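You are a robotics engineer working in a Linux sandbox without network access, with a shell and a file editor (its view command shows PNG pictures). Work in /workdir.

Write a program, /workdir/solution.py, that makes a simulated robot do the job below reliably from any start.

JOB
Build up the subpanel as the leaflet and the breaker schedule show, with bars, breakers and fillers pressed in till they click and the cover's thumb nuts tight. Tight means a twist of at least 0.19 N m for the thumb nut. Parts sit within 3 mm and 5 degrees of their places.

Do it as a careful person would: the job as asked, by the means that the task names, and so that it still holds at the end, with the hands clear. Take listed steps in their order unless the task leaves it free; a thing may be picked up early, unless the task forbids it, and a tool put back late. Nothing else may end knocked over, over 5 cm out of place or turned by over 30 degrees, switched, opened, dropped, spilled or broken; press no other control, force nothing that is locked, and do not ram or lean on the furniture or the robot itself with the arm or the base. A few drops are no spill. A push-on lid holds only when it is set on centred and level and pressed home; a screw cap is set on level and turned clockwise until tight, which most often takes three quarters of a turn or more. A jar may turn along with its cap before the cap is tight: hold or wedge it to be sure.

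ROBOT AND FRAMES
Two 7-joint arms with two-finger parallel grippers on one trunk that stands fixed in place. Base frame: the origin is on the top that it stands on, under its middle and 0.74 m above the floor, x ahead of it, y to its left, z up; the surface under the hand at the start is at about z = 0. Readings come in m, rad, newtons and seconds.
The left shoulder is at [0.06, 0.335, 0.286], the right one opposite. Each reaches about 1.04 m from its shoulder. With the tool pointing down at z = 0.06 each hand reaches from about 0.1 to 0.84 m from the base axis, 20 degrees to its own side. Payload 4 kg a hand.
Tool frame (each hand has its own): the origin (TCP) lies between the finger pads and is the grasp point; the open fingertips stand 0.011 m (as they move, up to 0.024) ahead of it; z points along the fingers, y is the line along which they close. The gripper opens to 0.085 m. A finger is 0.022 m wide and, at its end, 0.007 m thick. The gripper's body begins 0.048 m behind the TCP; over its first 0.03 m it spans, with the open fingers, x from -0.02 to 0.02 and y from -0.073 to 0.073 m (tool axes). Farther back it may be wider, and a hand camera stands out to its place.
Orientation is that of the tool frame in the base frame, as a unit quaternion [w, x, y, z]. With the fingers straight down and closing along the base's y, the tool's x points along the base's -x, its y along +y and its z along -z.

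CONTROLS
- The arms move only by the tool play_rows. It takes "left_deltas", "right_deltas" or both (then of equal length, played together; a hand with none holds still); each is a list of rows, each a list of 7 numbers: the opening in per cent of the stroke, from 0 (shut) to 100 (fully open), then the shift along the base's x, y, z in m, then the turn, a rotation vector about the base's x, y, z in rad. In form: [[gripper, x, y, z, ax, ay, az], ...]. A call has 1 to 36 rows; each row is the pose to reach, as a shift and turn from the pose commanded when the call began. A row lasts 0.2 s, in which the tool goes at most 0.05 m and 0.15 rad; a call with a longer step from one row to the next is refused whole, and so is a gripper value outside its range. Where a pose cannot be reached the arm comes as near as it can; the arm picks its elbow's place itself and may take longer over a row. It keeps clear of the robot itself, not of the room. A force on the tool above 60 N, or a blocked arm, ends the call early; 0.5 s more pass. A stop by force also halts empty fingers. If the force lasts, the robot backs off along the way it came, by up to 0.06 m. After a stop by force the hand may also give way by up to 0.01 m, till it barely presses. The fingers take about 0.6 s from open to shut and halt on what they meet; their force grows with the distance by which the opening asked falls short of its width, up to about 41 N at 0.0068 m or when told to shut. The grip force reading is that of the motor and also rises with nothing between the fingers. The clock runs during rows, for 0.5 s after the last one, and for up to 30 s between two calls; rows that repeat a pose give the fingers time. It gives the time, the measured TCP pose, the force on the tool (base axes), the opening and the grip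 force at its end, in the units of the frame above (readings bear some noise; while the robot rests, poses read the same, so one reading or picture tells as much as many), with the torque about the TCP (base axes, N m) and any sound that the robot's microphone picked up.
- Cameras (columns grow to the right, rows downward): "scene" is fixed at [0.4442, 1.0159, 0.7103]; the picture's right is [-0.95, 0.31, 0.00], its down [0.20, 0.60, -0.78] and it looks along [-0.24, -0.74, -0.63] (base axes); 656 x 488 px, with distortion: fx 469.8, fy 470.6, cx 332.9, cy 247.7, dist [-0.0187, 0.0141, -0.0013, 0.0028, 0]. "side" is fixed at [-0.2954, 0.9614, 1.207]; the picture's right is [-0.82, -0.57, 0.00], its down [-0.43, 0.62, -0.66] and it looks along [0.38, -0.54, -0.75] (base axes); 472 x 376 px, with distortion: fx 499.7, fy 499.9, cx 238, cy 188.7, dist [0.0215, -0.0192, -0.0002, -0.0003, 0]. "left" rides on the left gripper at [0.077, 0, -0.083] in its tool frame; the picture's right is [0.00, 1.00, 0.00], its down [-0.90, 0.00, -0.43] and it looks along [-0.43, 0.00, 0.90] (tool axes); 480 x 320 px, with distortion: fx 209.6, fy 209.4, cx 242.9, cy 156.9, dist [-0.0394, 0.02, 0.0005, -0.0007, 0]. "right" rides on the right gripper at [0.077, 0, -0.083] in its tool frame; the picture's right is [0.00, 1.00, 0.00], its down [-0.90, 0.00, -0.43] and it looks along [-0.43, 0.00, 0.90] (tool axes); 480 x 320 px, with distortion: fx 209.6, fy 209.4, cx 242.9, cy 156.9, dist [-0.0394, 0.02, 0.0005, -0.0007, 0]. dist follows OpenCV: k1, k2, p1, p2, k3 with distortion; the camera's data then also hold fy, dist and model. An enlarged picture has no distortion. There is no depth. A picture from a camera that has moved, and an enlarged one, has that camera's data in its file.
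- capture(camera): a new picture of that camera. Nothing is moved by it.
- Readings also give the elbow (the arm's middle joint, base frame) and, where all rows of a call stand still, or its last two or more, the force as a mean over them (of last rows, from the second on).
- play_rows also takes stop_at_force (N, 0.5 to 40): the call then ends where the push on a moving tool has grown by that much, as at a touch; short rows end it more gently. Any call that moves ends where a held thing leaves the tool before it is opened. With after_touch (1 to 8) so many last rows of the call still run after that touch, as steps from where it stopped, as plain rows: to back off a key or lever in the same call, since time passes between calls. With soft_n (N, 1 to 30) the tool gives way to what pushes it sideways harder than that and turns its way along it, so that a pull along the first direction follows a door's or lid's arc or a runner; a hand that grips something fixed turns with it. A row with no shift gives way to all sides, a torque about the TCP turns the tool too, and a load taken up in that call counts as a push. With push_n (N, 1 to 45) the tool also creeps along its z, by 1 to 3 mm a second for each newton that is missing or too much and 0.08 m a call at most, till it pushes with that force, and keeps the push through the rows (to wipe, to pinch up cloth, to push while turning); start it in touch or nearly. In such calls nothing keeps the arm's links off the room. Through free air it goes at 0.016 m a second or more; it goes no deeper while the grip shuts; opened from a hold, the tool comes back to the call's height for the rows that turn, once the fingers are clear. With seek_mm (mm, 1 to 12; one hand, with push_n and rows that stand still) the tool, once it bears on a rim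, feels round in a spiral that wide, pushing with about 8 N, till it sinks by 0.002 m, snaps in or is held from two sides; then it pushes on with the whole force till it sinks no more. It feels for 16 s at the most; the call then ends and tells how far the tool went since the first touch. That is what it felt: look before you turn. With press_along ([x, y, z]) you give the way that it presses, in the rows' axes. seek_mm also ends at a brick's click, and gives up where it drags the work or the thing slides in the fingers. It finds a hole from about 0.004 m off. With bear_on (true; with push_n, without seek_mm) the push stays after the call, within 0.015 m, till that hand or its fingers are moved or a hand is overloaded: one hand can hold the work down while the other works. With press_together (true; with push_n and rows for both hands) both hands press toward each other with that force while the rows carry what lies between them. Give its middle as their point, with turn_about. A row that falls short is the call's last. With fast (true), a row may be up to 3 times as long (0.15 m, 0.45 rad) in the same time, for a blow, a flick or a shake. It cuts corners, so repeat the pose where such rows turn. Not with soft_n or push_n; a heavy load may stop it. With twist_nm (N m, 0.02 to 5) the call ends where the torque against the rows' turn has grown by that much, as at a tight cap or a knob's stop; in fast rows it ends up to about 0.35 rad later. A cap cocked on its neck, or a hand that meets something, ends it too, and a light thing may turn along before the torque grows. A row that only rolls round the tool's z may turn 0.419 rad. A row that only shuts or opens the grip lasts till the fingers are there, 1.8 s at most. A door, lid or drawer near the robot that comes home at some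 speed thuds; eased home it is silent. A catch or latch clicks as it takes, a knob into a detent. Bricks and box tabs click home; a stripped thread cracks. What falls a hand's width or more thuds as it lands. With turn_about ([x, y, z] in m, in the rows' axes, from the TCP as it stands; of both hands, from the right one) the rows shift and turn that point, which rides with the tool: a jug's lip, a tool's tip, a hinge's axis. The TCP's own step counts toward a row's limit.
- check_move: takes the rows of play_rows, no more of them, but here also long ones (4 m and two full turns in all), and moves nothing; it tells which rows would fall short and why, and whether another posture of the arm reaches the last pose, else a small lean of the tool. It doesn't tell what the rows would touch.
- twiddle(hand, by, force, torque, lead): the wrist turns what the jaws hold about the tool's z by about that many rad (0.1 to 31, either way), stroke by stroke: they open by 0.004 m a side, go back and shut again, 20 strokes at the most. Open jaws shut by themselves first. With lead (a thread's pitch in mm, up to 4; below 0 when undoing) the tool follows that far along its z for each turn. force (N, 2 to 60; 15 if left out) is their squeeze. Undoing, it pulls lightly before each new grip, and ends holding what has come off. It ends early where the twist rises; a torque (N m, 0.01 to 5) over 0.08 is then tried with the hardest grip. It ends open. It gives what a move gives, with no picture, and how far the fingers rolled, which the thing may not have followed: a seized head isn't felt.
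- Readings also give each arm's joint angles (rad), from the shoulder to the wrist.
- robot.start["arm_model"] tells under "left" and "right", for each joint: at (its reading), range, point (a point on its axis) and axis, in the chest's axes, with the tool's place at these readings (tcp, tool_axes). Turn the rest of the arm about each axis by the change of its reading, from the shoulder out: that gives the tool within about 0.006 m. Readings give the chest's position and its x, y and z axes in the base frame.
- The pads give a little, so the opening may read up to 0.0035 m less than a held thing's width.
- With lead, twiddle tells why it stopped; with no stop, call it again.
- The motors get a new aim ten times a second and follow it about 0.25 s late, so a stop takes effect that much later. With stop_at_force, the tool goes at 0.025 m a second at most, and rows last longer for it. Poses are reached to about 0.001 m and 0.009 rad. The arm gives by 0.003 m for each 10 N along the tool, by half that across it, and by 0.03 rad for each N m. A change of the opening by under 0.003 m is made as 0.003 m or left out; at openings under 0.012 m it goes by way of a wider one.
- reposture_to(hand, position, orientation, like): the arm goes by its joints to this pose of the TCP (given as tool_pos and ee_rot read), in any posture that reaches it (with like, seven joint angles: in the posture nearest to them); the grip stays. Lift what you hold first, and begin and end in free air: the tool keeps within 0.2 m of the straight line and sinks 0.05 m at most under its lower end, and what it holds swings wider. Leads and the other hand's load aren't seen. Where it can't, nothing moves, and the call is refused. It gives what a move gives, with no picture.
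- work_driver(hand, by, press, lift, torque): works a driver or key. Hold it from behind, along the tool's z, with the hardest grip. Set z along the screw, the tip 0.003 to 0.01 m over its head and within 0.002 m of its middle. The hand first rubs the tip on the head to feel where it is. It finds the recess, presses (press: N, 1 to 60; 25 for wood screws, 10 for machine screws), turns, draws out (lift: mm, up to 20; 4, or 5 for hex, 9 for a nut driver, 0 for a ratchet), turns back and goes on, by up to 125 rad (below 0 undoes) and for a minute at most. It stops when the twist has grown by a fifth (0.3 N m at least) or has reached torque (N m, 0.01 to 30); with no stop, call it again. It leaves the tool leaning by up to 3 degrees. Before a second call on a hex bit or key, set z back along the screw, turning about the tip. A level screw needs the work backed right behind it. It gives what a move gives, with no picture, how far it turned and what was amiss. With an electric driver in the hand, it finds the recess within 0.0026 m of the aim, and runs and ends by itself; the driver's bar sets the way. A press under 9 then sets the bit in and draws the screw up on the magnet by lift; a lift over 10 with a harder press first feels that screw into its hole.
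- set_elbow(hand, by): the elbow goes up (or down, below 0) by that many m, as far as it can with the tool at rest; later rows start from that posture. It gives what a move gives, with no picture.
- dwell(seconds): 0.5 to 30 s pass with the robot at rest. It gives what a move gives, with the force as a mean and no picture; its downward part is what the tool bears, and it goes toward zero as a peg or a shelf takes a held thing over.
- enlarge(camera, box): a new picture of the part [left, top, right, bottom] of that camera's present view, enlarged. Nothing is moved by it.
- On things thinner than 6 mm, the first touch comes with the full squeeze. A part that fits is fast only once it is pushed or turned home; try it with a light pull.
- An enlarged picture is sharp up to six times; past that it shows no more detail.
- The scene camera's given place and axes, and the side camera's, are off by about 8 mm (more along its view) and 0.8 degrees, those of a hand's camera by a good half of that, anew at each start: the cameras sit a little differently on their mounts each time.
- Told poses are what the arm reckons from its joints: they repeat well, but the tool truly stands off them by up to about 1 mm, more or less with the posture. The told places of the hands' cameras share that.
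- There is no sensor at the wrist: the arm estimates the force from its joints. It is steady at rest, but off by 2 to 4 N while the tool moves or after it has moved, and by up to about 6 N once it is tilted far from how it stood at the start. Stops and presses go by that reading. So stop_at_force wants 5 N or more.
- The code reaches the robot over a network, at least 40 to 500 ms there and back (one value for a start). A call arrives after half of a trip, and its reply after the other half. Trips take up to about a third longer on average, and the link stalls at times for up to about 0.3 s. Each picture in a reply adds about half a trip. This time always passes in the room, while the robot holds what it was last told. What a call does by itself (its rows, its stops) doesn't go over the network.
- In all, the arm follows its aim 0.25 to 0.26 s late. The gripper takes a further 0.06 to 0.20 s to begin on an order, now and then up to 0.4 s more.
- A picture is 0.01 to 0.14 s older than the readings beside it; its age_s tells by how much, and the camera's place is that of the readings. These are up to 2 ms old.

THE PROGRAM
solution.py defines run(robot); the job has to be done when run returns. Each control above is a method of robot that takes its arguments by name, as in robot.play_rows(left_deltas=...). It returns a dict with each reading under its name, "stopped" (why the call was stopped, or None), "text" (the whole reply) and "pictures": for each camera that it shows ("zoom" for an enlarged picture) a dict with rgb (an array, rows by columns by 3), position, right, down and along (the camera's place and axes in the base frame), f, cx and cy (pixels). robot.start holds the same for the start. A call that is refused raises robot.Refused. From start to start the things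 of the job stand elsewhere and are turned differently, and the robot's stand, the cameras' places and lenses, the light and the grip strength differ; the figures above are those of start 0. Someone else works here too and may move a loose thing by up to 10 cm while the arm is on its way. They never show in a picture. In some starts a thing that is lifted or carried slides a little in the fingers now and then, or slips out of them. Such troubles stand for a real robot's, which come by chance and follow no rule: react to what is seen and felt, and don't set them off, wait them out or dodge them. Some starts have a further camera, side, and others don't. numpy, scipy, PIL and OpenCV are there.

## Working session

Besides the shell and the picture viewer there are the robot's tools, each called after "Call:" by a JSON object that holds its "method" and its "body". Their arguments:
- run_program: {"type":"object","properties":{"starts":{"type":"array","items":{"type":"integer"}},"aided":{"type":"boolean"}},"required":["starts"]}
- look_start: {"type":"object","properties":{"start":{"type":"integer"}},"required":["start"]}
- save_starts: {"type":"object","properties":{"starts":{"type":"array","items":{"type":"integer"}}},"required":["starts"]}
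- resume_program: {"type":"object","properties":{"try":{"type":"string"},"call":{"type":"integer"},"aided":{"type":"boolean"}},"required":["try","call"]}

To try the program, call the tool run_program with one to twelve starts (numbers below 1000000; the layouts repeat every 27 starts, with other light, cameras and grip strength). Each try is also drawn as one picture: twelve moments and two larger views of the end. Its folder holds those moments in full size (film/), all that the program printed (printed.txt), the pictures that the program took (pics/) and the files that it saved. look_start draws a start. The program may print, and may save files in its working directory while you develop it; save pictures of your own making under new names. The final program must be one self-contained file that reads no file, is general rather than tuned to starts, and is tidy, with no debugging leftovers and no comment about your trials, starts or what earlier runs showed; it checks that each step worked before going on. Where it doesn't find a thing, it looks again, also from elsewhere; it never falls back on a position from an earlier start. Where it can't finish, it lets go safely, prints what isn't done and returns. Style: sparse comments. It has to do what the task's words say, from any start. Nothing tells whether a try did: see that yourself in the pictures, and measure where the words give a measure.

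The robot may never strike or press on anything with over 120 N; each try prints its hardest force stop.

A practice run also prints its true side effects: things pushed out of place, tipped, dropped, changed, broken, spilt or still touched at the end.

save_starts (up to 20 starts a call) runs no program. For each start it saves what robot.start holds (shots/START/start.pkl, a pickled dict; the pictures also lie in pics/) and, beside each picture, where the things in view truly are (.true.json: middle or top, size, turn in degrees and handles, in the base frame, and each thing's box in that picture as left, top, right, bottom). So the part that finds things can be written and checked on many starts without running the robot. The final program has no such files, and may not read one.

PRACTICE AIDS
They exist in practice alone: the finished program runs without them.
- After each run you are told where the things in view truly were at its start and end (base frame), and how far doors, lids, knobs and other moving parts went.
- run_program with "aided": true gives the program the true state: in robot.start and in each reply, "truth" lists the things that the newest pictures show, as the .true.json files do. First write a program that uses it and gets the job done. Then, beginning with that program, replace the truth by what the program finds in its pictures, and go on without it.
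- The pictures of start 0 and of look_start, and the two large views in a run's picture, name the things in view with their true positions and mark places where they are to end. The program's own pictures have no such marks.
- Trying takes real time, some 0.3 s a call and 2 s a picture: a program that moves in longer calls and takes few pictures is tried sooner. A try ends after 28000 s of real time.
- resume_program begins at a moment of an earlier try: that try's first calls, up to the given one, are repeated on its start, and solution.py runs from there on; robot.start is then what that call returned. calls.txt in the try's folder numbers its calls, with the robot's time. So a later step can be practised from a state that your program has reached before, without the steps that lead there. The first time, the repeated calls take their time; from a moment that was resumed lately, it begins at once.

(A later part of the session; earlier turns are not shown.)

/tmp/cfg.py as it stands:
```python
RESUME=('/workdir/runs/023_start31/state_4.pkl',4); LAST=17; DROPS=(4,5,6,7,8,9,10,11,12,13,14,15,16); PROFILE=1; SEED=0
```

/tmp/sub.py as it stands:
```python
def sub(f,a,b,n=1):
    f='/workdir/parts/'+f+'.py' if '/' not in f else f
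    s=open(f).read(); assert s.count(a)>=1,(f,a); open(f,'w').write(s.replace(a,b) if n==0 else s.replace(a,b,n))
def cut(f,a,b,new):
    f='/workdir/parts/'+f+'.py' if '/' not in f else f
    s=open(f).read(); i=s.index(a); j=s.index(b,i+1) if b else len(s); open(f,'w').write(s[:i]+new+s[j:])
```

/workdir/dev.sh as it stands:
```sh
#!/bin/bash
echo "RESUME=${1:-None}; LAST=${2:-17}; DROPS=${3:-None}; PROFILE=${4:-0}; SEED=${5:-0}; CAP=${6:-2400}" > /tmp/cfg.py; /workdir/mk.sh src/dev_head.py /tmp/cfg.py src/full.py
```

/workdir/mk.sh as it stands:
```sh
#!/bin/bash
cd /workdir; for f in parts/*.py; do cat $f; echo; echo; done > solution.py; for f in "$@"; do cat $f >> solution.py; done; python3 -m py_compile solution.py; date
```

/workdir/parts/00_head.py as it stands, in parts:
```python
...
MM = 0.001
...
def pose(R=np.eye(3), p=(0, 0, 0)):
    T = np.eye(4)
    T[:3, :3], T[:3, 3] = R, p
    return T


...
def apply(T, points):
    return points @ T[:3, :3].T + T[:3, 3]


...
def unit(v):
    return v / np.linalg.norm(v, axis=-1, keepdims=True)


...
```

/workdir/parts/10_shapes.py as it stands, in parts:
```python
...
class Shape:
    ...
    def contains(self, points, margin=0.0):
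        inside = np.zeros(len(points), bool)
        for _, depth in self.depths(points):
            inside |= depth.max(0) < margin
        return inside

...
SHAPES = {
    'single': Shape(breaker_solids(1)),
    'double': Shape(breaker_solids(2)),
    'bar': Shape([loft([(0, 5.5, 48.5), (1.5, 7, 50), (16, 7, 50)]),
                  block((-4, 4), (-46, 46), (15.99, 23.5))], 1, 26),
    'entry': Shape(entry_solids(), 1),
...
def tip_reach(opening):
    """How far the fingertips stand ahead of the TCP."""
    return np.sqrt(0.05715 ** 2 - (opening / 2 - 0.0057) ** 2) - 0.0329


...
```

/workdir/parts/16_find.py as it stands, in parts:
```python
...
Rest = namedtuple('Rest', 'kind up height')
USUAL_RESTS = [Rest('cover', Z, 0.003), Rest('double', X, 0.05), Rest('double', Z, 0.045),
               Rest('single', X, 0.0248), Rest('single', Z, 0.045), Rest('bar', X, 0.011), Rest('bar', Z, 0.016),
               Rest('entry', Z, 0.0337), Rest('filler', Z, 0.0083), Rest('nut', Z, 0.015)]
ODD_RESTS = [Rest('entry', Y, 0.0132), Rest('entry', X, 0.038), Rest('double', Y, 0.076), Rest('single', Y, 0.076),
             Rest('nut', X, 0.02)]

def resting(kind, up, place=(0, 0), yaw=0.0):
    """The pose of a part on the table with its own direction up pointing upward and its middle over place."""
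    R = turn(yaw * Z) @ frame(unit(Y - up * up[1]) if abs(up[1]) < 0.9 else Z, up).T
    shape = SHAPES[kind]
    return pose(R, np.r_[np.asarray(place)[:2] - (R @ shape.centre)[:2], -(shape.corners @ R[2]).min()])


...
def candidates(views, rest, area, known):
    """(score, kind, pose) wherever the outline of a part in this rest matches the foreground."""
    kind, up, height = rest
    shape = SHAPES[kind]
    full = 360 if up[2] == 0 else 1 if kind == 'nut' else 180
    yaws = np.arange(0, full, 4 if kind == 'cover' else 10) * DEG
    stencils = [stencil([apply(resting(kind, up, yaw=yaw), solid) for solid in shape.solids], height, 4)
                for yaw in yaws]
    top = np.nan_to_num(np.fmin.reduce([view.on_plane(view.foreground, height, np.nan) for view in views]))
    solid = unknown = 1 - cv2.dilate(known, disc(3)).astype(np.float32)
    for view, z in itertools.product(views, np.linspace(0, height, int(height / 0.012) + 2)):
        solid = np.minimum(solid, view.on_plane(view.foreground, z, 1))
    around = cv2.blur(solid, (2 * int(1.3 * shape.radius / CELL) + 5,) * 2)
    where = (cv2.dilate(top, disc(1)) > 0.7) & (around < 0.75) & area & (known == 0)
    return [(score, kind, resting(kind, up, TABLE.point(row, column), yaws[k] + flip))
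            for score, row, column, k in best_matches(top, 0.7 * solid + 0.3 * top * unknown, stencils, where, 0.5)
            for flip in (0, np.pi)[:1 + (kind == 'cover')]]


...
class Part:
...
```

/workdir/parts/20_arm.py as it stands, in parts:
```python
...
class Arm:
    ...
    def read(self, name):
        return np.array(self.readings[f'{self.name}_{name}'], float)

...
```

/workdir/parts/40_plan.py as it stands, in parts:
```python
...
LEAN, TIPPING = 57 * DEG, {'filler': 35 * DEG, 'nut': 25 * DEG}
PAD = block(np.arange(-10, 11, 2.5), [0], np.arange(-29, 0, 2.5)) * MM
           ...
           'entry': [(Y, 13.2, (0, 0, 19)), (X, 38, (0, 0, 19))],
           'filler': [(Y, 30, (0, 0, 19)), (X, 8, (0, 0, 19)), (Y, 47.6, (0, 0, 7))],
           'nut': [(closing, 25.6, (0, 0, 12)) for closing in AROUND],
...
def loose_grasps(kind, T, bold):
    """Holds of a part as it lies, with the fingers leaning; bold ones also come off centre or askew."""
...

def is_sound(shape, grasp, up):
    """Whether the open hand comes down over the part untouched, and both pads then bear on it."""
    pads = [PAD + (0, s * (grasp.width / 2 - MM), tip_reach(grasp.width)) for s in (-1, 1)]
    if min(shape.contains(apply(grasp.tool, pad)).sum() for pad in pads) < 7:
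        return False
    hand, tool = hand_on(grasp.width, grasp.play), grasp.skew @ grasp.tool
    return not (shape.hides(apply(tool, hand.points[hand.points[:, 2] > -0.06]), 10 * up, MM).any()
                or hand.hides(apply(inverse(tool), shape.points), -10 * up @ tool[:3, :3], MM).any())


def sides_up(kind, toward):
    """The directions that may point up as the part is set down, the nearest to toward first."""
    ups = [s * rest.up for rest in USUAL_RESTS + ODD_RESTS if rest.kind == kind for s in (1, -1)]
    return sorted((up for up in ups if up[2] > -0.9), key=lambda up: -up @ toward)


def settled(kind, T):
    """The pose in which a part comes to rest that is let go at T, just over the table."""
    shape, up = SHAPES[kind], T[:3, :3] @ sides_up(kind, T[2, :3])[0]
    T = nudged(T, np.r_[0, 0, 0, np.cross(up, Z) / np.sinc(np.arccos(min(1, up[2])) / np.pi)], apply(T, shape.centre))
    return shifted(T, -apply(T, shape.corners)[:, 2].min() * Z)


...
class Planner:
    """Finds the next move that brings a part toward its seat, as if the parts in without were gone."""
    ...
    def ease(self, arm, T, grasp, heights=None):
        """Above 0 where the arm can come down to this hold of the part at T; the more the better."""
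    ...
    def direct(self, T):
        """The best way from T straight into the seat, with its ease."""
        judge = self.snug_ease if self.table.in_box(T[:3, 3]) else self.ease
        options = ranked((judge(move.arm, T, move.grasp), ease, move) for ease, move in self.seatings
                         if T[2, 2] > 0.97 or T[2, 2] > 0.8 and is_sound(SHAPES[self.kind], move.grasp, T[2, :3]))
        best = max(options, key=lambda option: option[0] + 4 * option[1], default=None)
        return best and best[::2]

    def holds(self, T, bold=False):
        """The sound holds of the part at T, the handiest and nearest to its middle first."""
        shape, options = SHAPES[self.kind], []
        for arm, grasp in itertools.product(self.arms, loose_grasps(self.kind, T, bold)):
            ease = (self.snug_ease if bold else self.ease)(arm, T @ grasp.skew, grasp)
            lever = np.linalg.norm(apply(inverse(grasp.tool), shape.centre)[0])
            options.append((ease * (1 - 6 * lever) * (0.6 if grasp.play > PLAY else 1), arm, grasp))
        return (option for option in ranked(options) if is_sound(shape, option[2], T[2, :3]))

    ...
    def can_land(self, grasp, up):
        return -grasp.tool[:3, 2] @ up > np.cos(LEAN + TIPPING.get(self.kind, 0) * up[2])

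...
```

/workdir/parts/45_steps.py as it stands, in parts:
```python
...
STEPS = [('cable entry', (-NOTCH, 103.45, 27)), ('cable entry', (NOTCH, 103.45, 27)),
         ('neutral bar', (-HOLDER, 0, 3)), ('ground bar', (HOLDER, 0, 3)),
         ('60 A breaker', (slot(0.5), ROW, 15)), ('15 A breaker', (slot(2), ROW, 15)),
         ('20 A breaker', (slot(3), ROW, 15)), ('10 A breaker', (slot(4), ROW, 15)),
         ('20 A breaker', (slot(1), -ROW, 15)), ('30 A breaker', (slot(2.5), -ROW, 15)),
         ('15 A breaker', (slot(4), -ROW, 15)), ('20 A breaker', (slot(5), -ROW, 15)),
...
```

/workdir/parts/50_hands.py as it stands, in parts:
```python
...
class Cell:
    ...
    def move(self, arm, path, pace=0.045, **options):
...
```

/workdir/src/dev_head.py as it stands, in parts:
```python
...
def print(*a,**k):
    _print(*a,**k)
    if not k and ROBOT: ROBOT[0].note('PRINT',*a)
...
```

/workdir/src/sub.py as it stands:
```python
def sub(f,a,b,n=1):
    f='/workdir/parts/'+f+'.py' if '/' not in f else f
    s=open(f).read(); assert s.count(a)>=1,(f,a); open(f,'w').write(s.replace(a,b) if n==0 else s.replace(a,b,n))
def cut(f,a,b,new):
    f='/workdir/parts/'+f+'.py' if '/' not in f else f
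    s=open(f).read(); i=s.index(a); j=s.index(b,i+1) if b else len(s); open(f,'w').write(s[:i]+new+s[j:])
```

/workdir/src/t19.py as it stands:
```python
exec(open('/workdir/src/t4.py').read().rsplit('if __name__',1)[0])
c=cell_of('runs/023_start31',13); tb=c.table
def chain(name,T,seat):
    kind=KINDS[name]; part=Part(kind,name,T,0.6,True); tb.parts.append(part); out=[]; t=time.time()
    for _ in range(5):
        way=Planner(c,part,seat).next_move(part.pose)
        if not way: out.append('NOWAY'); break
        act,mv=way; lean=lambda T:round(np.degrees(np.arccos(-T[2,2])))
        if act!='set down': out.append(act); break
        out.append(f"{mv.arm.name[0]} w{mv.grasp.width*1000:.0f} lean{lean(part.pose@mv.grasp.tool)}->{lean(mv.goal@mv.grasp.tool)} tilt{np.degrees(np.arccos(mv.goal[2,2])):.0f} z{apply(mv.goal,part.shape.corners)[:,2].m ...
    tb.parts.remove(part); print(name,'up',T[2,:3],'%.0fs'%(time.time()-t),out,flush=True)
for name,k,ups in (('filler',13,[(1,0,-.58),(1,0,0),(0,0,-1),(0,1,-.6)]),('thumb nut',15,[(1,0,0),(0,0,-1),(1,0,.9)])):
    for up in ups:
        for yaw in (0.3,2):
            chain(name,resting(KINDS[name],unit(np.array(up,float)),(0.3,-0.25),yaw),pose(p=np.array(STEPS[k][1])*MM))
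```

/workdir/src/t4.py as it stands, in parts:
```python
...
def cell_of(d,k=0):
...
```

```bash
cd /workdir; cat > /tmp/e.py <<'E'
exec(open('/workdir/src/sub.py').read())
sub('16_find',"""             Rest('nut', X, 0.02)]""","""             Rest('nut', X, 0.02), Rest('filler', unit(X - 0.583 * Z), 0.015), Rest('filler', unit(Y - 0.625 * Z), 0.03)]""")
sub('16_find',"full = 360 if up[2] == 0 else","full = 360 if up[2] < 1 else")
cut('40_plan',"    ups = [s * rest.up for","def settled","""    ups = {tuple(rest.up * (x, y, 1)) for rest in USUAL_RESTS + ODD_RESTS if rest.kind == kind
           for x in (1, -1) for y in (1, -1)}
    return sorted(np.array(sorted(ups)), key=lambda up: -up @ toward)


""")
sub('40_plan',"TIPPING.get(self.kind, 0) * up[2])","TIPPING.get(self.kind, 0) * (up[2] == 1))")
sub('40_plan',"def is_sound(shape, grasp, up):","def is_sound(kind, grasp, up):")
sub('40_plan',"""    pads = [PAD + (0, s * (grasp.width / 2 - MM), tip_reach(grasp.width)) for s in (-1, 1)]
    if min(shape.contains(apply(grasp.tool, pad)).sum() for pad in pads) < 7:""","""    shape, pads = SHAPES[kind], [PAD + (0, s * (grasp.width / 2 - MM), tip_reach(grasp.width)) for s in (-1, 1)]
    if min(shape.contains(apply(grasp.tool, pad)).sum() for pad in pads) < (4 if kind == 'nut' else 7):""")
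sub('40_plan',"is_sound(SHAPES[self.kind], move.grasp","is_sound(self.kind, move.grasp")
sub('40_plan',"if is_sound(shape, option[2], T[2, :3]))","if is_sound(self.kind, option[2], T[2, :3]))")
sub('40_plan',"(Y, 47.6, (0, 0, 7))],","(Y, 47.6, (0, 0, 7)), (X, 24.6, (0, 0, 7))],")
E
python3 /tmp/e.py; ./mk.sh; cat src/offline.py | head -20; OMP_NUM_THREADS=1 timeout 500 python3 src/t19.py
```

```text
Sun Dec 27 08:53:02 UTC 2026
import pickle,sys,glob,json,time
sys.path.insert(0,'/workdir/tools')
from mont import mont
for f in sorted(glob.glob('/workdir/parts/*.py')): exec(compile(open(f).read(),f,'exec'))
np.set_printoptions(precision=2,suppress=True,linewidth=170)
class Fake:
    class Refused(Exception): pass
    def __init__(s,start): s.start=start
class FakeArm:
    def __init__(s,name): s.name=name; s.camera_error=np.eye(4)
def load_views(d,arms=None,name='views.pkl'):
    arms=arms or {n:FakeArm(n) for n in('left','right')}; V=[]
    for p in pickle.load(open(f'{d}/{name}','rb')):
        a=arms[p['hand']]; a.tool,a.opening=p['tool'],p['opening']; v=View(p,a); v.rgb=p['rgb']; v.d=p; V.append(v)
    for a in arms.values():
        if not hasattr(a,'wood'): a.wood=wood_tone([v for v in V if v.arm is a][:18])
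    return V,arms
def draw(v,items,scale=2,gamma=0.7):
    im=cv2.resize((255*(v.rgb[...,::-1]/255.)**gamma).astype(np.uint8),None,fx=scale,fy=scale,interpolation=cv2.INTER_CUBIC)
    for it in items:
filler up [ 0.87  0.   -0.5 ] 26s ['NOWAY']
filler up [ 0.87  0.   -0.5 ] 15s ['NOWAY']
filler up [1. 0. 0.] 0s ['l w48 lean0->55 tilt35 z2.4', 'seat']
filler up [1. 0. 0.] 0s ['l w48 lean0->55 tilt35 z2.4', 'seat']
filler up [ 0.  0. -1.] 1s ['r w25 lean20->38 tilt122 z0.0', 'r w25 lean35->55 tilt32 z4.6', 'seat']
filler up [ 0.  0. -1.] 0s ['l w25 lean20->38 tilt122 z0.0', 'l w25 lean35->55 tilt32 z0.0', 'seat']
filler up [ 0.    0.86 -0.51] 0s ['r w25 lean55->55 tilt11 z3.6', 'seat']
filler up [ 0.    0.86 -0.51] 0s ['r w25 lean45->44 tilt122 z0.0', 'r w25 lean35->55 tilt32 z0.0', 'seat']
thumb nut up [1. 0. 0.] 1s ['l w26 lean20->55 tilt15 z0.3', 'seat']
thumb nut up [1. 0. 0.] 1s ['r w26 lean20->55 tilt15 z0.3', 'seat']
thumb nut up [ 0.  0. -1.] 1s ['r w26 lean35->55 tilt90 z1.3', 'r w26 lean35->55 tilt0 z1.9', 'seat']
thumb nut up [ 0.  0. -1.] 1s ['r w26 lean35->55 tilt90 z1.3', 'r w26 lean35->55 tilt0 z1.9', 'seat']
thumb nut up [0.74 0.   0.67] 1s ['l w26 lean0->48 tilt0 z1.7', 'seat']
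thumb nut up [0.74 0.   0.67] 1s ['r w26 lean20->28 tilt0 z0.0', 'seat']
```

```bash
cd /workdir; cat > src/t20.py <<'E'
exec(open('/workdir/src/t4.py').read().rsplit('if __name__',1)[0])
c=cell_of('runs/023_start31',13); tb=c.table
name='filler'; kind='filler'; T=resting(kind,unit(X-0.583*Z),(0.3,-0.25),0.3); part=Part(kind,name,T,0.6,True); tb.parts.append(part)
P=Planner(c,part,pose(p=np.array(STEPS[13][1])*MM))
lean=lambda T:round(np.degrees(np.arccos(-T[2,2])))
for bold in (0,1):
  H=list(P.holds(T,bold)); print(len(H))
  print(Counter((g.width,lean(g.tool),lean(T@g.tool)) for e,a,g in H))
for g in loose_grasps(kind,T,False):
    shape=SHAPES[kind]; pads=[PAD + (0, s * (g.width / 2 - MM), tip_reach(g.width)) for s in (-1, 1)]
    print(g.width,lean(g.tool),lean(T@g.tool),[shape.contains(apply(g.tool, pad)).sum() for pad in pads],is_sound(kind,g,T[2,:3]),[round(P.ease(a,T,g),2) for a in c.arms])
E
OMP_NUM_THREADS=1 timeout 500 python3 src/t20.py
```

```text
0
Counter()
36
Counter({(0.03, 120, 0): 16, (0.03, 140, 20): 12, (0.03, 155, 35): 8})
0.03 120 0 [np.int64(28), np.int64(28)] False [np.float64(0.65), 0]
0.03 120 0 [np.int64(28), np.int64(28)] False [np.float64(0.65), np.float64(0.34)]
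0.03 140 20 [np.int64(26), np.int64(26)] False [np.float64(0.65), 0]
0.03 140 20 [np.int64(26), np.int64(26)] False [np.float64(0.65), np.float64(0.65)]
0.03 100 20 [np.int64(17), np.int64(17)] False [np.float64(0.34), 0]
0.03 100 20 [np.int64(17), np.int64(17)] False [np.float64(0.34), 0]
0.03 155 35 [np.int64(26), np.int64(26)] False [np.float64(0.59), 0]
0.03 155 35 [np.int64(26), np.int64(26)] False [np.float64(0.59), np.float64(0.65)]
0.03 85 35 [np.int64(14), np.int64(14)] False [0, 0]
0.03 85 35 [np.int64(14), np.int64(14)] False [0, 0]
0.03 165 45 [np.int64(27), np.int64(27)] False [np.float64(0.48), 0]
0.03 165 45 [np.int64(27), np.int64(27)] False [np.float64(0.48), np.float64(0.65)]
0.03 75 45 [np.int64(11), np.int64(11)] False [0, 0]
0.03 75 45 [np.int64(11), np.int64(11)] False [0, 0]
0.03 175 55 [np.int64(31), np.int64(31)] False [np.float64(0.35), 0]
0.03 175 55 [np.int64(31), np.int64(31)] False [0, 0]
0.03 65 55 [np.int64(11), np.int64(11)] False [0, 0]
0.03 65 55 [np.int64(11), np.int64(11)] False [0, 0]
0.0476 120 0 [np.int64(5), np.int64(5)] False [np.float64(0.65), 0]
0.0476 120 0 [np.int64(5), np.int64(5)] False [np.float64(0.65), np.float64(0.43)]
0.0476 140 20 [np.int64(6), np.int64(6)] False [np.float64(0.65), 0]
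0.0476 140 20 [np.int64(6), np.int64(6)] False [np.float64(0.65), np.float64(0.65)]
0.0476 100 20 [np.int64(5), np.int64(5)] False [np.float64(0.38), 0]
0.0476 100 20 [np.int64(5), np.int64(5)] False [np.float64(0.38), 0]
0.0476 155 35 [np.int64(4), np.int64(4)] False [np.float64(0.58), 0]
0.0476 155 35 [np.int64(4), np.int64(4)] False [np.float64(0.58), np.float64(0.65)]
0.0476 85 35 [np.int64(4), np.int64(4)] False [0, 0]
0.0476 85 35 [np.int64(4), np.int64(4)] False [0, 0]
0.0476 165 45 [np.int64(6), np.int64(6)] False [np.float64(0.47), 0]
0.0476 165 45 [np.int64(6), np.int64(6)] False [np.float64(0.47), np.float64(0.65)]
0.0476 75 45 [np.int64(5), np.int64(5)] False [0, 0]
0.0476 75 45 [np.int64(5), np.int64(5)] False [0, 0]
0.0476 175 55 [np.int64(5), np.int64(5)] False [np.float64(0.32), 0]
0.0476 175 55 [np.int64(5), np.int64(5)] False [0, 0]
0.0476 65 55 [np.int64(4), np.int64(4)] False [0, 0]
0.0476 65 55 [np.int64(4), np.int64(4)] False [0, 0]
```

```bash
cd /workdir; cat > /tmp/e.py <<'E'
exec(open('/workdir/src/sub.py').read())
sub('40_plan',"(4 if kind == 'nut' else 7):","(3 if kind in TIPPING else 7):")
E
python3 /tmp/e.py; ./mk.sh; sed -i 's/for yaw in (0.3,2):/for yaw in (0.3,2,3.5,5):/; s/(1,0,0),(0,0,-1),(0,1,-.6)/(0,0,-1),(0,1,-.6)/; s/,(1,0,.9)//' src/t19.py; OMP_NUM_THREADS=1 timeout 500 python3 src/t19.py
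```

```text
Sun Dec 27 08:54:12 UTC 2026
filler up [ 0.87  0.   -0.5 ] 1s ['r w48 lean35->35 tilt120 z0.0', 'l w48 lean35->55 tilt30 z2.8', 'seat']
filler up [ 0.87  0.   -0.5 ] 0s ['r w48 lean35->55 tilt30 z2.8', 'seat']
filler up [ 0.87  0.   -0.5 ] 1s ['r w48 lean45->55 tilt20 z4.5', 'seat']
filler up [ 0.87  0.   -0.5 ] 1s ['r w48 lean45->55 tilt20 z4.5', 'seat']
filler up [ 0.  0. -1.] 1s ['r w25 lean20->38 tilt122 z0.0', 'r w25 lean35->55 tilt32 z4.6', 'seat']
filler up [ 0.  0. -1.] 1s ['l w25 lean20->38 tilt122 z0.0', 'l w25 lean35->55 tilt32 z0.0', 'seat']
filler up [ 0.  0. -1.] 1s ['l w25 lean20->38 tilt122 z0.0', 'l w25 lean35->55 tilt32 z0.0', 'seat']
filler up [ 0.  0. -1.] 1s ['l w25 lean20->38 tilt122 z0.0', 'l w25 lean35->55 tilt32 z0.0', 'seat']
filler up [ 0.    0.86 -0.51] 1s ['r w25 lean55->55 tilt11 z3.6', 'seat']
filler up [ 0.    0.86 -0.51] 1s ['r w25 lean45->44 tilt122 z0.0', 'r w25 lean35->55 tilt32 z0.0', 'seat']
filler up [ 0.    0.86 -0.51] 0s ['r w25 lean35->55 tilt31 z0.0', 'seat']
filler up [ 0.    0.86 -0.51] 1s ['r w25 lean55->55 tilt11 z3.6', 'seat']
thumb nut up [1. 0. 0.] 1s ['l w26 lean20->55 tilt15 z0.3', 'seat']
thumb nut up [1. 0. 0.] 1s ['r w26 lean20->55 tilt15 z0.3', 'seat']
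thumb nut up [1. 0. 0.] 1s ['r w26 lean45->45 tilt0 z1.5', 'seat']
thumb nut up [1. 0. 0.] 1s ['r w26 lean45->45 tilt0 z1.5', 'seat']
thumb nut up [ 0.  0. -1.] 2s ['r w26 lean35->55 tilt90 z1.3', 'r w26 lean35->55 tilt0 z1.9', 'seat']
thumb nut up [ 0.  0. -1.] 2s ['r w26 lean35->55 tilt90 z1.3', 'r w26 lean35->55 tilt0 z1.9', 'seat']
thumb nut up [ 0.  0. -1.] 2s ['r w26 lean35->55 tilt90 z1.3', 'r w26 lean35->55 tilt0 z1.9', 'seat']
thumb nut up [ 0.  0. -1.] 3s ['r w26 lean35->55 tilt90 z1.3', 'r w26 lean35->55 tilt0 z1.9', 'seat']
```

```bash
cd /workdir; ./dev.sh None 17 None 1; nproc; cat tr.sh
```

```text
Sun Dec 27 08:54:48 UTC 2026
2
#!/bin/bash
# tr.sh run pattern before after
grep -v "chec . can_follow\|enla . \|park<travel" /workdir/runs/$1/trace.txt | grep -m${5:-1} -B$3 -A$4 "$2" | sed "s/; the commanded pose.*//; s/{'stopped': .stopped in//; s/the force on the tool changed by as much as was asked/TOUCH/; s/  */ /g" | cut -c1-190
```

Call:
{"method": "run_program", "body": {"starts": [35,46], "aided": true}}

```text
start 35: the program ran to its end; ended at 2175 s after 801 calls; force stops 0; side effects: none; picture: runs/026_start35/film.png
truly, at the start (base frame, m): cable entry middle [0.18, -0.208, 0.017], turned 63.0 degrees; cable entry middle [0.243, -0.016, 0.017], turned 115.0 degrees; subpanel cover middle [0.399, 0.056, 0.016], turned 94.0 degrees; double breaker middle [0.276, -0.722, 0.025], turned 168.0 degrees; single breaker middle [0.501, -0.294, 0.012], turned -163.0 degrees; single breaker middle [0.308, -0.461, 0.012], turned 118.0 degrees; single breaker middle [0.132, -0.583, 0.012], turned 76.0 degrees; single breaker middle [0.299, -0.591, 0.012], turned 23.0 degrees; double breaker middle [0.096, -0.467, 0.025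], turned -164.0 degrees; single breaker middle [0.494, -0.635, 0.012], turned 176.0 degrees; single breaker middle [0.454, -0.498, 0.012], turned 59.0 degrees; neutral bar middle [0.075, -0.091, 0.007], turned 91.0 degrees; ground bar middle [0.217, -0.568, 0.007], turned 2.0 degrees; filler plate middle [0.421, -0.75, 0.012], turned 28.0 degrees; thumb nut middle [0.122, -0.278, 0.008], turned -100.0 degrees; filler plate middle [0.408, -0.657, 0.012], turned 168.0 degrees
truly, at the end (base frame, m): cable entry middle [0.423, -0.23, 0.044], turned -90.0 degrees; cable entry middle [0.423, -0.33, 0.044], turned -90.0 degrees; subpanel cover middle [0.319, -0.281, 0.077], turned -90.0 degrees; double breaker middle [0.359, -0.229, 0.051], turned -90.0 degrees; single breaker middle [0.359, -0.267, 0.051], turned -90.0 degrees; single breaker middle [0.359, -0.293, 0.051], turned -90.0 degrees; single breaker middle [0.359, -0.318, 0.051], turned -90.0 degrees; single breaker middle [0.281, -0.344, 0.051], turned 90.0 degrees; double breaker middle [0.281, -0.28, 0.051], turned 90.0 degrees; single breaker middle [0.281, -0.318, 0.051], turned -90.0 degrees; single breaker middle [0.281, -0.242, 0.051], turned 90.0 degrees; neutral bar middle [0.32, -0.182, 0.015], turned 90.0 degrees; ground bar middle [0.32, -0.378, 0.015], turned -90.0 degrees; filler plate middle [0.28, -0.217, 0.07], turned -89.0 degrees; filler plate middle [0.359, -0.344, 0.07], turned -90.0 degrees; thumb nut middle [0.32, -0.401, 0.071], turned 153.0 degrees
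Trouble with the 60 A breaker: the fingers missed the 60 A breaker
Trouble with the filler: the filler does not go into its seat
Trouble with the filler: the filler does not go into its seat
Trouble with the thumb nut: a pose is out of the left arm's reach
The subpanel is built up.

start 46: the program ran to its end; ended at 2459 s after 1146 calls; force stops 6, the hardest at 60 N; side effects: none; picture: runs/026_start46/film.png
truly, at the start (base frame, m): cable entry middle [0.246, -0.08, 0.017], turned -106.0 degrees; cable entry middle [0.058, -0.507, 0.017], turned 152.0 degrees; subpanel cover middle [0.345, -0.262, 0.016], turned -179.0 degrees; double breaker middle [0.402, -0.76, 0.025], turned -89.0 degrees; single breaker middle [0.44, -0.642, 0.012], turned -16.0 degrees; single breaker middle [-0.014, -0.686, 0.012], turned -101.0 degrees; single breaker middle [0.092, -0.888, 0.012], turned -156.0 degrees; single breaker middle [0.206, -0.74, 0.012], turned 137.0 degrees; double breaker middle [0.482, -0.903, 0.025], turned 139.0 degrees; single breaker middle [0.206, -1.038, 0.012], turned 96.0 degrees; single breaker middle [0.439, -0.444, 0.012], turned -165.0 degrees; neutral bar middle [0.101, -0.156, 0.007], turned -122.0 degrees; ground bar middle [0.393, -0.641, 0.007], turned 7.0 degrees; filler plate middle [0.11, -0.756, 0.012], turned -67.0 degrees; thumb nut middle [0.094, -0.561, 0.008], turned -65.0 degrees; filler plate middle [0.21, -0.89, 0.012], turned 29.0 degrees
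truly, at the end (base frame, m): cable entry middle [0.374, -0.58, 0.044], turned 90.0 degrees; cable entry middle [0.374, -0.48, 0.044], turned -90.0 degrees; subpanel cover middle [0.27, -0.529, 0.077], turned 90.0 degrees; double breaker middle [0.309, -0.479, 0.051], turned -90.0 degrees; single breaker middle [0.309, -0.517, 0.051], turned 90.0 degrees; single breaker middle [0.231, -0.594, 0.051], turned 90.0 degrees; single breaker middle [0.309, -0.568, 0.051], turned -90.0 degrees; single breaker middle [0.231, -0.492, 0.052], turned -90.0 degrees; double breaker middle [0.231, -0.53, 0.051], turned -90.0 degrees; single breaker middle [0.231, -0.568, 0.051], turned 90.0 degrees; single breaker middle [0.309, -0.543, 0.051], turned -90.0 degrees; neutral bar middle [0.27, -0.432, 0.015], turned -90.0 degrees; ground bar middle [0.27, -0.628, 0.015], turned -90.0 degrees; filler plate middle [0.309, -0.593, 0.071], turned 90.0 degrees; thumb nut middle [0.27, -0.409, 0.076], turned -1.0 degrees; filler plate middle [0.231, -0.466, 0.071], turned -90.0 degrees
Trouble with the neutral bar: the neutral bar slipped out of the fingers
Trouble with the ground bar: the fingers missed the ground bar
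Trouble with the ground bar: there is no way to take the ground bar
Trouble with the ground bar: there is no way to take the ground bar
Trouble with the 15 A breaker: the 15 A breaker slipped out of the fingers
Trouble with the thumb nut: the thumb nut is not fast in its seat
Trouble with the thumb nut: the thumb nut slipped out of the fingers
Trouble with the thumb nut: the thumb nut slipped out of the fingers
Trouble with the thumb nut: the thumb nut slipped out of the fingers
Trouble with the thumb nut: the right arm was stopped: stopped in row 2 (right hand): the force on the tool passed its limit at 60 N (the readings are from after the stop); the commanded pose is now the measured one
Trouble: the right arm was stopped: stopped in row 2 (right hand): the force on the tool passed its limit at 60 N (the readings are from after the stop); the commanded pose is now the measured one
Trouble: the thumb nut slipped out of the fingers
Trouble with the thumb nut: the right arm was stopped: stopped in row 2 (right hand): the force on the tool passed its limit at 60 N (the readings are from after the stop); the commanded pose is now the measured one
Trouble: the right arm was stopped: stopped in row 2 (right hand): the force on the tool passed its limit at 60 N (the readings are from after the stop); the commanded pose is now the measured one
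Trouble: the thumb nut slipped out of the fingers
Trouble with the thumb nut: the right arm was stopped: stopped in row 2 (right hand): the force on the tool passed its limit at 60 N (the readings are from after the stop); the commanded pose is now the measured one
Trouble: the thumb nut slipped out of the fingers
Trouble with the thumb nut: the thumb nut slipped out of the fingers
Trouble with the thumb nut: the right arm was stopped: stopped in row 2 (right hand): the force on the tool passed its limit at 60 N (the readings are from after the stop); the commanded pose is now the measured one
Trouble: the thumb nut slipped out of the fingers
Trouble with the thumb nut: the thumb nut slipped out of the fingers
Not done: thumb nut, thumb nut
```

```bash
cd /workdir; grep -E "cpu|real" runs/026_*/trace.txt; ./tr.sh 026_start46 "STEP 15" 0 75
```

```text
runs/026_start35/trace.txt:    cpu 117
runs/026_start35/trace.txt:    real 1380 1267
runs/026_start46/trace.txt:    cpu 416
runs/026_start46/trace.txt:    real 1672 1268
 STEP 15 thumb nut
808 1618s play r travel<view_from<look p[ 286.8 -531.5 278.3] F[ 0. 1. -2.] w35.7 
809 1620s play r set_grip<view_from<look p[ 286.8 -531.4 278.4] F[-0. 1. -2.] w85.3 
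 choose ('thumb nut', array([ 0.09, -0.56, 0.01]), 'set down', 'right')
811 1625s play r travel<reach<pick p[ 99.8 -565.3 129.1] F[-1. 2. -0.] w34.5 
 sight thumb nut [ 0.1 -0.2 -0.1 -0. -0. -0. ] score 1.64 true-est [-0.2 1.5 0.6] z0.008 tilt 0 yaw -65.0
814 1627s play r pick<bring<install p[ 99.4 -565.8 99.1] F[-1. 2. -1.] w34.5 
815 1630s play r feel<pick<bring p[ 99.6 -565.4 29.2] F[-0. 2. 0.] w34.5 
816 1632s play r set_grip<close<pick p[ 99.6 -565.4 29.5] F[-1. 2. 1.] w25.5 
817 1633s play r rise<pick<bring p[ 99.4 -565.5 128.9] F[-1. 2. -1.] w25.5 
818 1635s play r travel<reach<set_down p[ 273.9 -746.5 128.8] F[-0. 2. -1.] w25.2 
 load moved [ 0.2 1.4 0.8 -0. 0.2 -0. ] True true-est [0.2 1.5 0.8] z0.107 tilt 0 yaw -64.0
821 1636s play r set_down<bring<install p[ 273.9 -746.1 101.4] F[-2. 2. -2.] w25.2 
822 1640s play r feel<set_down<bring p[ 274.2 -746. 32.8] F[-1. 2. -1.] w25.2 
823 1641s play r feel<set_down<bring p[ 273.9 -746.3 30.1] F[-1. 2. -1.] w25.2 
824 1642s play r set_grip<let_go<set_down p[ 273.9 -746.3 29.9] F[-2. 2. -0.] w31.3 
825 1644s play r rise<set_down<bring p[ 273.7 -746.5 129.9] F[-0. 1. -1.] w31.3 
 choose ('thumb nut', array([ 0.27, -0.74, 0.01]), 'seat', 'right')
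826 1647s play r travel<reach<pick p[ 268. -743.5 128.2] F[-1. 0. -1.] w34.5 
 sight thumb nut [-0.7 -0.3 -0.1 -0. 0. 0. ] score 1.72 true-est [0.7 1.3 0.5] z0.008 tilt 0 yaw -63.0
829 1648s play r pick<bring<install p[ 267.6 -744.8 98.7] F[-1. 1. -1.] w34.5 
830 1652s play r feel<pick<bring p[ 267.5 -744.1 29.2] F[ 0. 0. -0.] w34.5 
831 1653s play r set_grip<close<pick p[ 267.5 -744.1 29. ] F[-1. 0. -1.] w24.1 
832 1654s play r rise<pick<bring p[ 266.9 -743.9 130. ] F[ 0. 0. -2.] w24.1 
833 1657s play r travel<reach<lower p[ 269.6 -410.1 136.8] F[-1. 1. -1.] w24.1 
 load moved [-0.1 -1.3 0.3 -0. 0.1 -0. ] True true-est [0.7 1.3 1.1] z0.116 tilt 1 yaw -126.0
 box moved [ 0.2 0.3 0.1 0. 0. -0.2] support 0.64
837 1660s play r lower<seat<bring p[ 270.8 -408.9 137.7] F[-1. 0. -1.] w24.1 
838 1662s play r feel<lower<seat p[ 269.1 -409. 100.4] F[-0. -1. -1.] w24.1 
839 1663s play r feel<lower<seat p[ 269.2 -409.5 98.7] F[-0. 1. -0.] w24.1 row 4 (right hand): TOUCH
 lower True gap 5.9
840 1726s twid r screw_on<seat<bring p[ 269.6 -408.9 96.4] F[-1. -0. -2.] w36.0 {'fingers rolled': 11.1, 'strokes': 6}
841 1727s twid r screw_on<seat<bring p[ 269.6 -408.9 96.4] F[-0. -0. -2.] w24.1 {'stopped': 'the wrist has no room to roll'}
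842 1728s twid r screw_on<seat<bring p[ 269.6 -408.9 96.4] F[-0. -0. -2.] w24.1 {'stopped': 'the wrist has no room to roll'}
843 1729s twid r screw_on<seat<bring p[ 269.6 -408.9 96.4] F[-0. 0. -2.] w24.1 {'stopped': 'the wrist has no room to roll'}
844 1730s twid r screw_on<seat<bring p[ 269.6 -408.9 96.4] F[-0. 0. -2.] w24.1 {'stopped': 'the wrist has no room to roll'}
845 1731s twid r screw_on<seat<bring p[ 269.6 -408.9 96.4] F[-1. -0. -2.] w24.1 {'stopped': 'the wrist has no room to roll'}
846 1733s play r rise<seat<bring p[ 269.5 -408.9 196.8] F[ 0. 0. -1.] w24.1 
 PRINT Trouble with the thumb nut: the thumb nut is not fast in its seat
847 1734s play r travel<view_from<look p[ 269.7 -408.9 240.2] F[-0. 0. -1.] w24.1 
848 1741s repo r reposture<travel<view_from p[ 270.6 -454.6 327.6] F[ 1. 2. -2.] w24.1 
849 1742s play r travel<view_from<look p[ 270.4 -454.6 327.4] F[ 0. 2. -2.] w24.1 
850 1743s play r set_grip<view_from<look p[ 270.3 -454.6 327.4] F[ 0. 2. -2.] w85.3 
852 1748s play r travel<view_from<look p[ 269.9 -457. 327.1] F[ 1. 0. -1.] w85.3 
 stock missing {'thumb nut': 1} []
854 1754s play r travel<view_from<look p[ 269.5 -455.9 326.9] F[-0. 0. -1.] w85.3 
856 1759s play r travel<view_from<look p[ 270.7 -455.7 326.8] F[ 0. 1. -0.] w85.3 
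 stock missing {'thumb nut': 1} []
858 1765s play r travel<view_from<search_box p[ 286.9 -532. 278.8] F[ 0. 2. -1.] w85.3 
860 1774s play r travel<search<search_box p[ 346.2 -355.7 225.4] F[-2. 1. -1.] w85.3 
861 1776s play r travel<search<search_box p[ 315.5 -316.7 214. ] F[-2. 1. -2.] w85.3 
862 1777s play r travel<search<search_box p[ 315. -316.1 239.1] F[-2. 1. -2.] w85.3 
863 1781s repo r reposture<travel<search p[ 315. -316.8 240.6] F[-2. 0. -2.] w85.3 
864 1781s play r travel<search<search_box p[ 315.2 -315.9 212.4] F[-2. 1. -2.] w85.3 
866 1784s play r travel<search<search_box p[ 385.8 -423.6 207.6] F[-2. 3. -0.] w85.3 
868 1788s play r travel<search<search_box p[ 261.7 -400.5 232.3] F[-0. -1. -2.] w85.3 
870 1793s play r travel<search<search_box p[ 312.2 -473.4 219.7] F[ 1. 2. -1.] w85.3 
872 1795s play r travel<search<search_box p[ 360.6 -331.9 207.2] F[-2. 1. -2.] w85.3 
 fallen thumb nut 13s [-121.14 1.07 75.56] up [0. 0.06 1. ] support 0.58 true-est [-0.2 0.9 1.5] z0.076 tilt 0 yaw -44.0
 choose ('thumb nut', array([ 0.27, -0.41, 0.07]), 'set down', 'right')
874 1810s play r travel<reach<pick p[ 269.7 -415.6 195.3] F[ 1. 1. -2.] w35.1 
 sight thumb nut [-0.1 0.1 -0.4 -0.5 0.8 -0.1] score 0.58 true-est [-0.1 0.8 1.9] z0.076 tilt 0 yaw -44.0
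877 1812s play r pick<bring<install p[ 269.9 -416.7 164.7] F[ 0. 0. -1.] w35.1 
878 1815s play r feel<pick<bring p[ 270.5 -415.7 95.4] F[ 1. 1. -0.] w35.1 
879 1816s play r set_grip<close<pick p[ 270.4 -415.7 95.6] F[0. 1. 0.] w26.1 
880 1818s play r rise<pick<bring p[ 270.3 -414.9 157.9] F[ 0. 0. -1.] w0.0 row 3 (right hand): the held thing left the tool
 PRINT Trouble with the thumb nut: the thumb nut slipped out of the fingers
881 1819s play r travel<view_from<look p[ 270.2 -460.5 328.1] F[-0. 1. -2.] w0.0 
882 1821s play r set_grip<view_from<look p[ 270.3 -460.5 327.6] F[-1. 1. -2.] w84.7 
884 1826s play r travel<view_from<look p[ 270.6 -462.1 326.7] F[ 1. 1. -2.] w84.7 
 stock missing {'thumb nut': 1} []
886 1831s play r travel<view_from<look p[ 269.4 -462.2 326.6] F[ 1. -0. -1.] w84.7 
888 1837s play r travel<view_from<look p[ 270.6 -460.9 327.5] F[ 1. 1. -1.] w84.7 
 stock missing {'thumb nut': 1} []
890 1842s play r travel<view_from<search_box p[ 287.6 -532.1 278.2] F[-0. 0. -0.] w84.7 
892 1851s play r travel<search<search_box p[ 347.8 -360.1 226.6] F[-2. 1. -2.] w84.7 
```

```bash
cd /workdir; python3 - <<'E'
import pstats
for d in ('35','46'):
    p=pstats.Stats(f'runs/026_start{d}/prof.bin'); 
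    rows=sorted(((v[3],v[2],v[0],k[2]) for k,v in p.stats.items() if 'solution' in k[0]),reverse=True)[:45]
    print(d,' | '.join(f'{n} {c:.0f}/{t:.0f}/{k}' for c,t,k,n in rows))
E
```

```text
35 run 1380/0/1 | f 1268/0/801 | step 1243/0/17 | install 1242/0/17 | bring 1141/0/21 | call 1138/0/576 | follow 813/0/461 | move 812/0/459 | seat 573/0/19 | travel 436/0/128 | wrapped 376/0/113 | pick 328/0/34 | reach 321/0/76 | lower 301/0/24 | feel 222/0/121 | set_down 193/0/15 | screw_on 187/0/2 | get_bearings 135/0/1 | picture 110/0/150 | look 109/0/35 | view_from 109/0/35 | set_grip 86/0/85 | rise 74/0/65 | remember_box 66/0/17 | press 55/0/18 | reposture 53/0/20 | close_up 51/0/79 | park 49/0/127 | fit 45/4/722 | hand_over 43/0/2 | look_at_box 42/0/24 | look_at_load 40/0/41 | search_fit 38/3/87 | close 37/0/35 | let_go 36/0/32 | survey 35/0/1 | sight 29/0/33 | press_home 29/0/12 | refit 27/0/60 | free_hands 25/0/5 | put_down 25/0/2 | <genexpr> 24/0/337 | choose 24/0/34 | next_move 23/0/34 | can_follow 23/0/75
46 run 1671/0/1 | step 1521/0/16 | install 1520/0/16 | f 1269/0/1146 | call 1119/0/786 | follow 933/0/629 | move 933/0/627 | bring 880/0/30 | travel 653/0/268 | find_again 571/0/30 | wrapped 362/0/158 | pick 323/0/45 | search_box 320/0/12 | search 319/0/13 | seat 271/0/16 | reach 266/0/88 | view_from 261/0/98 | look 236/0/88 | look_around 224/0/14 | set_down 193/0/23 | feel 185/0/117 | lower 169/0/17 | get_bearings 149/0/1 | find_fallen 146/0/13 | find_fallen 146/0/13 | picture 143/0/278 | find_parts 119/0/27 | anneal 113/3/13 | take_stock 90/0/26 | fit 90/9/2119 | set_grip 85/0/109 | close_up 72/0/151 | rise 70/0/78 | confirm 67/0/1379 | remember_box 65/0/16 | edge_evidence 61/39/5910 | reposture 59/0/31 | candidates 55/1/63 | slopes 52/7/550 | choose 51/0/47 | next_move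 49/0/51 | screw_on 44/0/1 | close 42/0/47 | hand_over 42/0/2 | hides 40/16/68624
```

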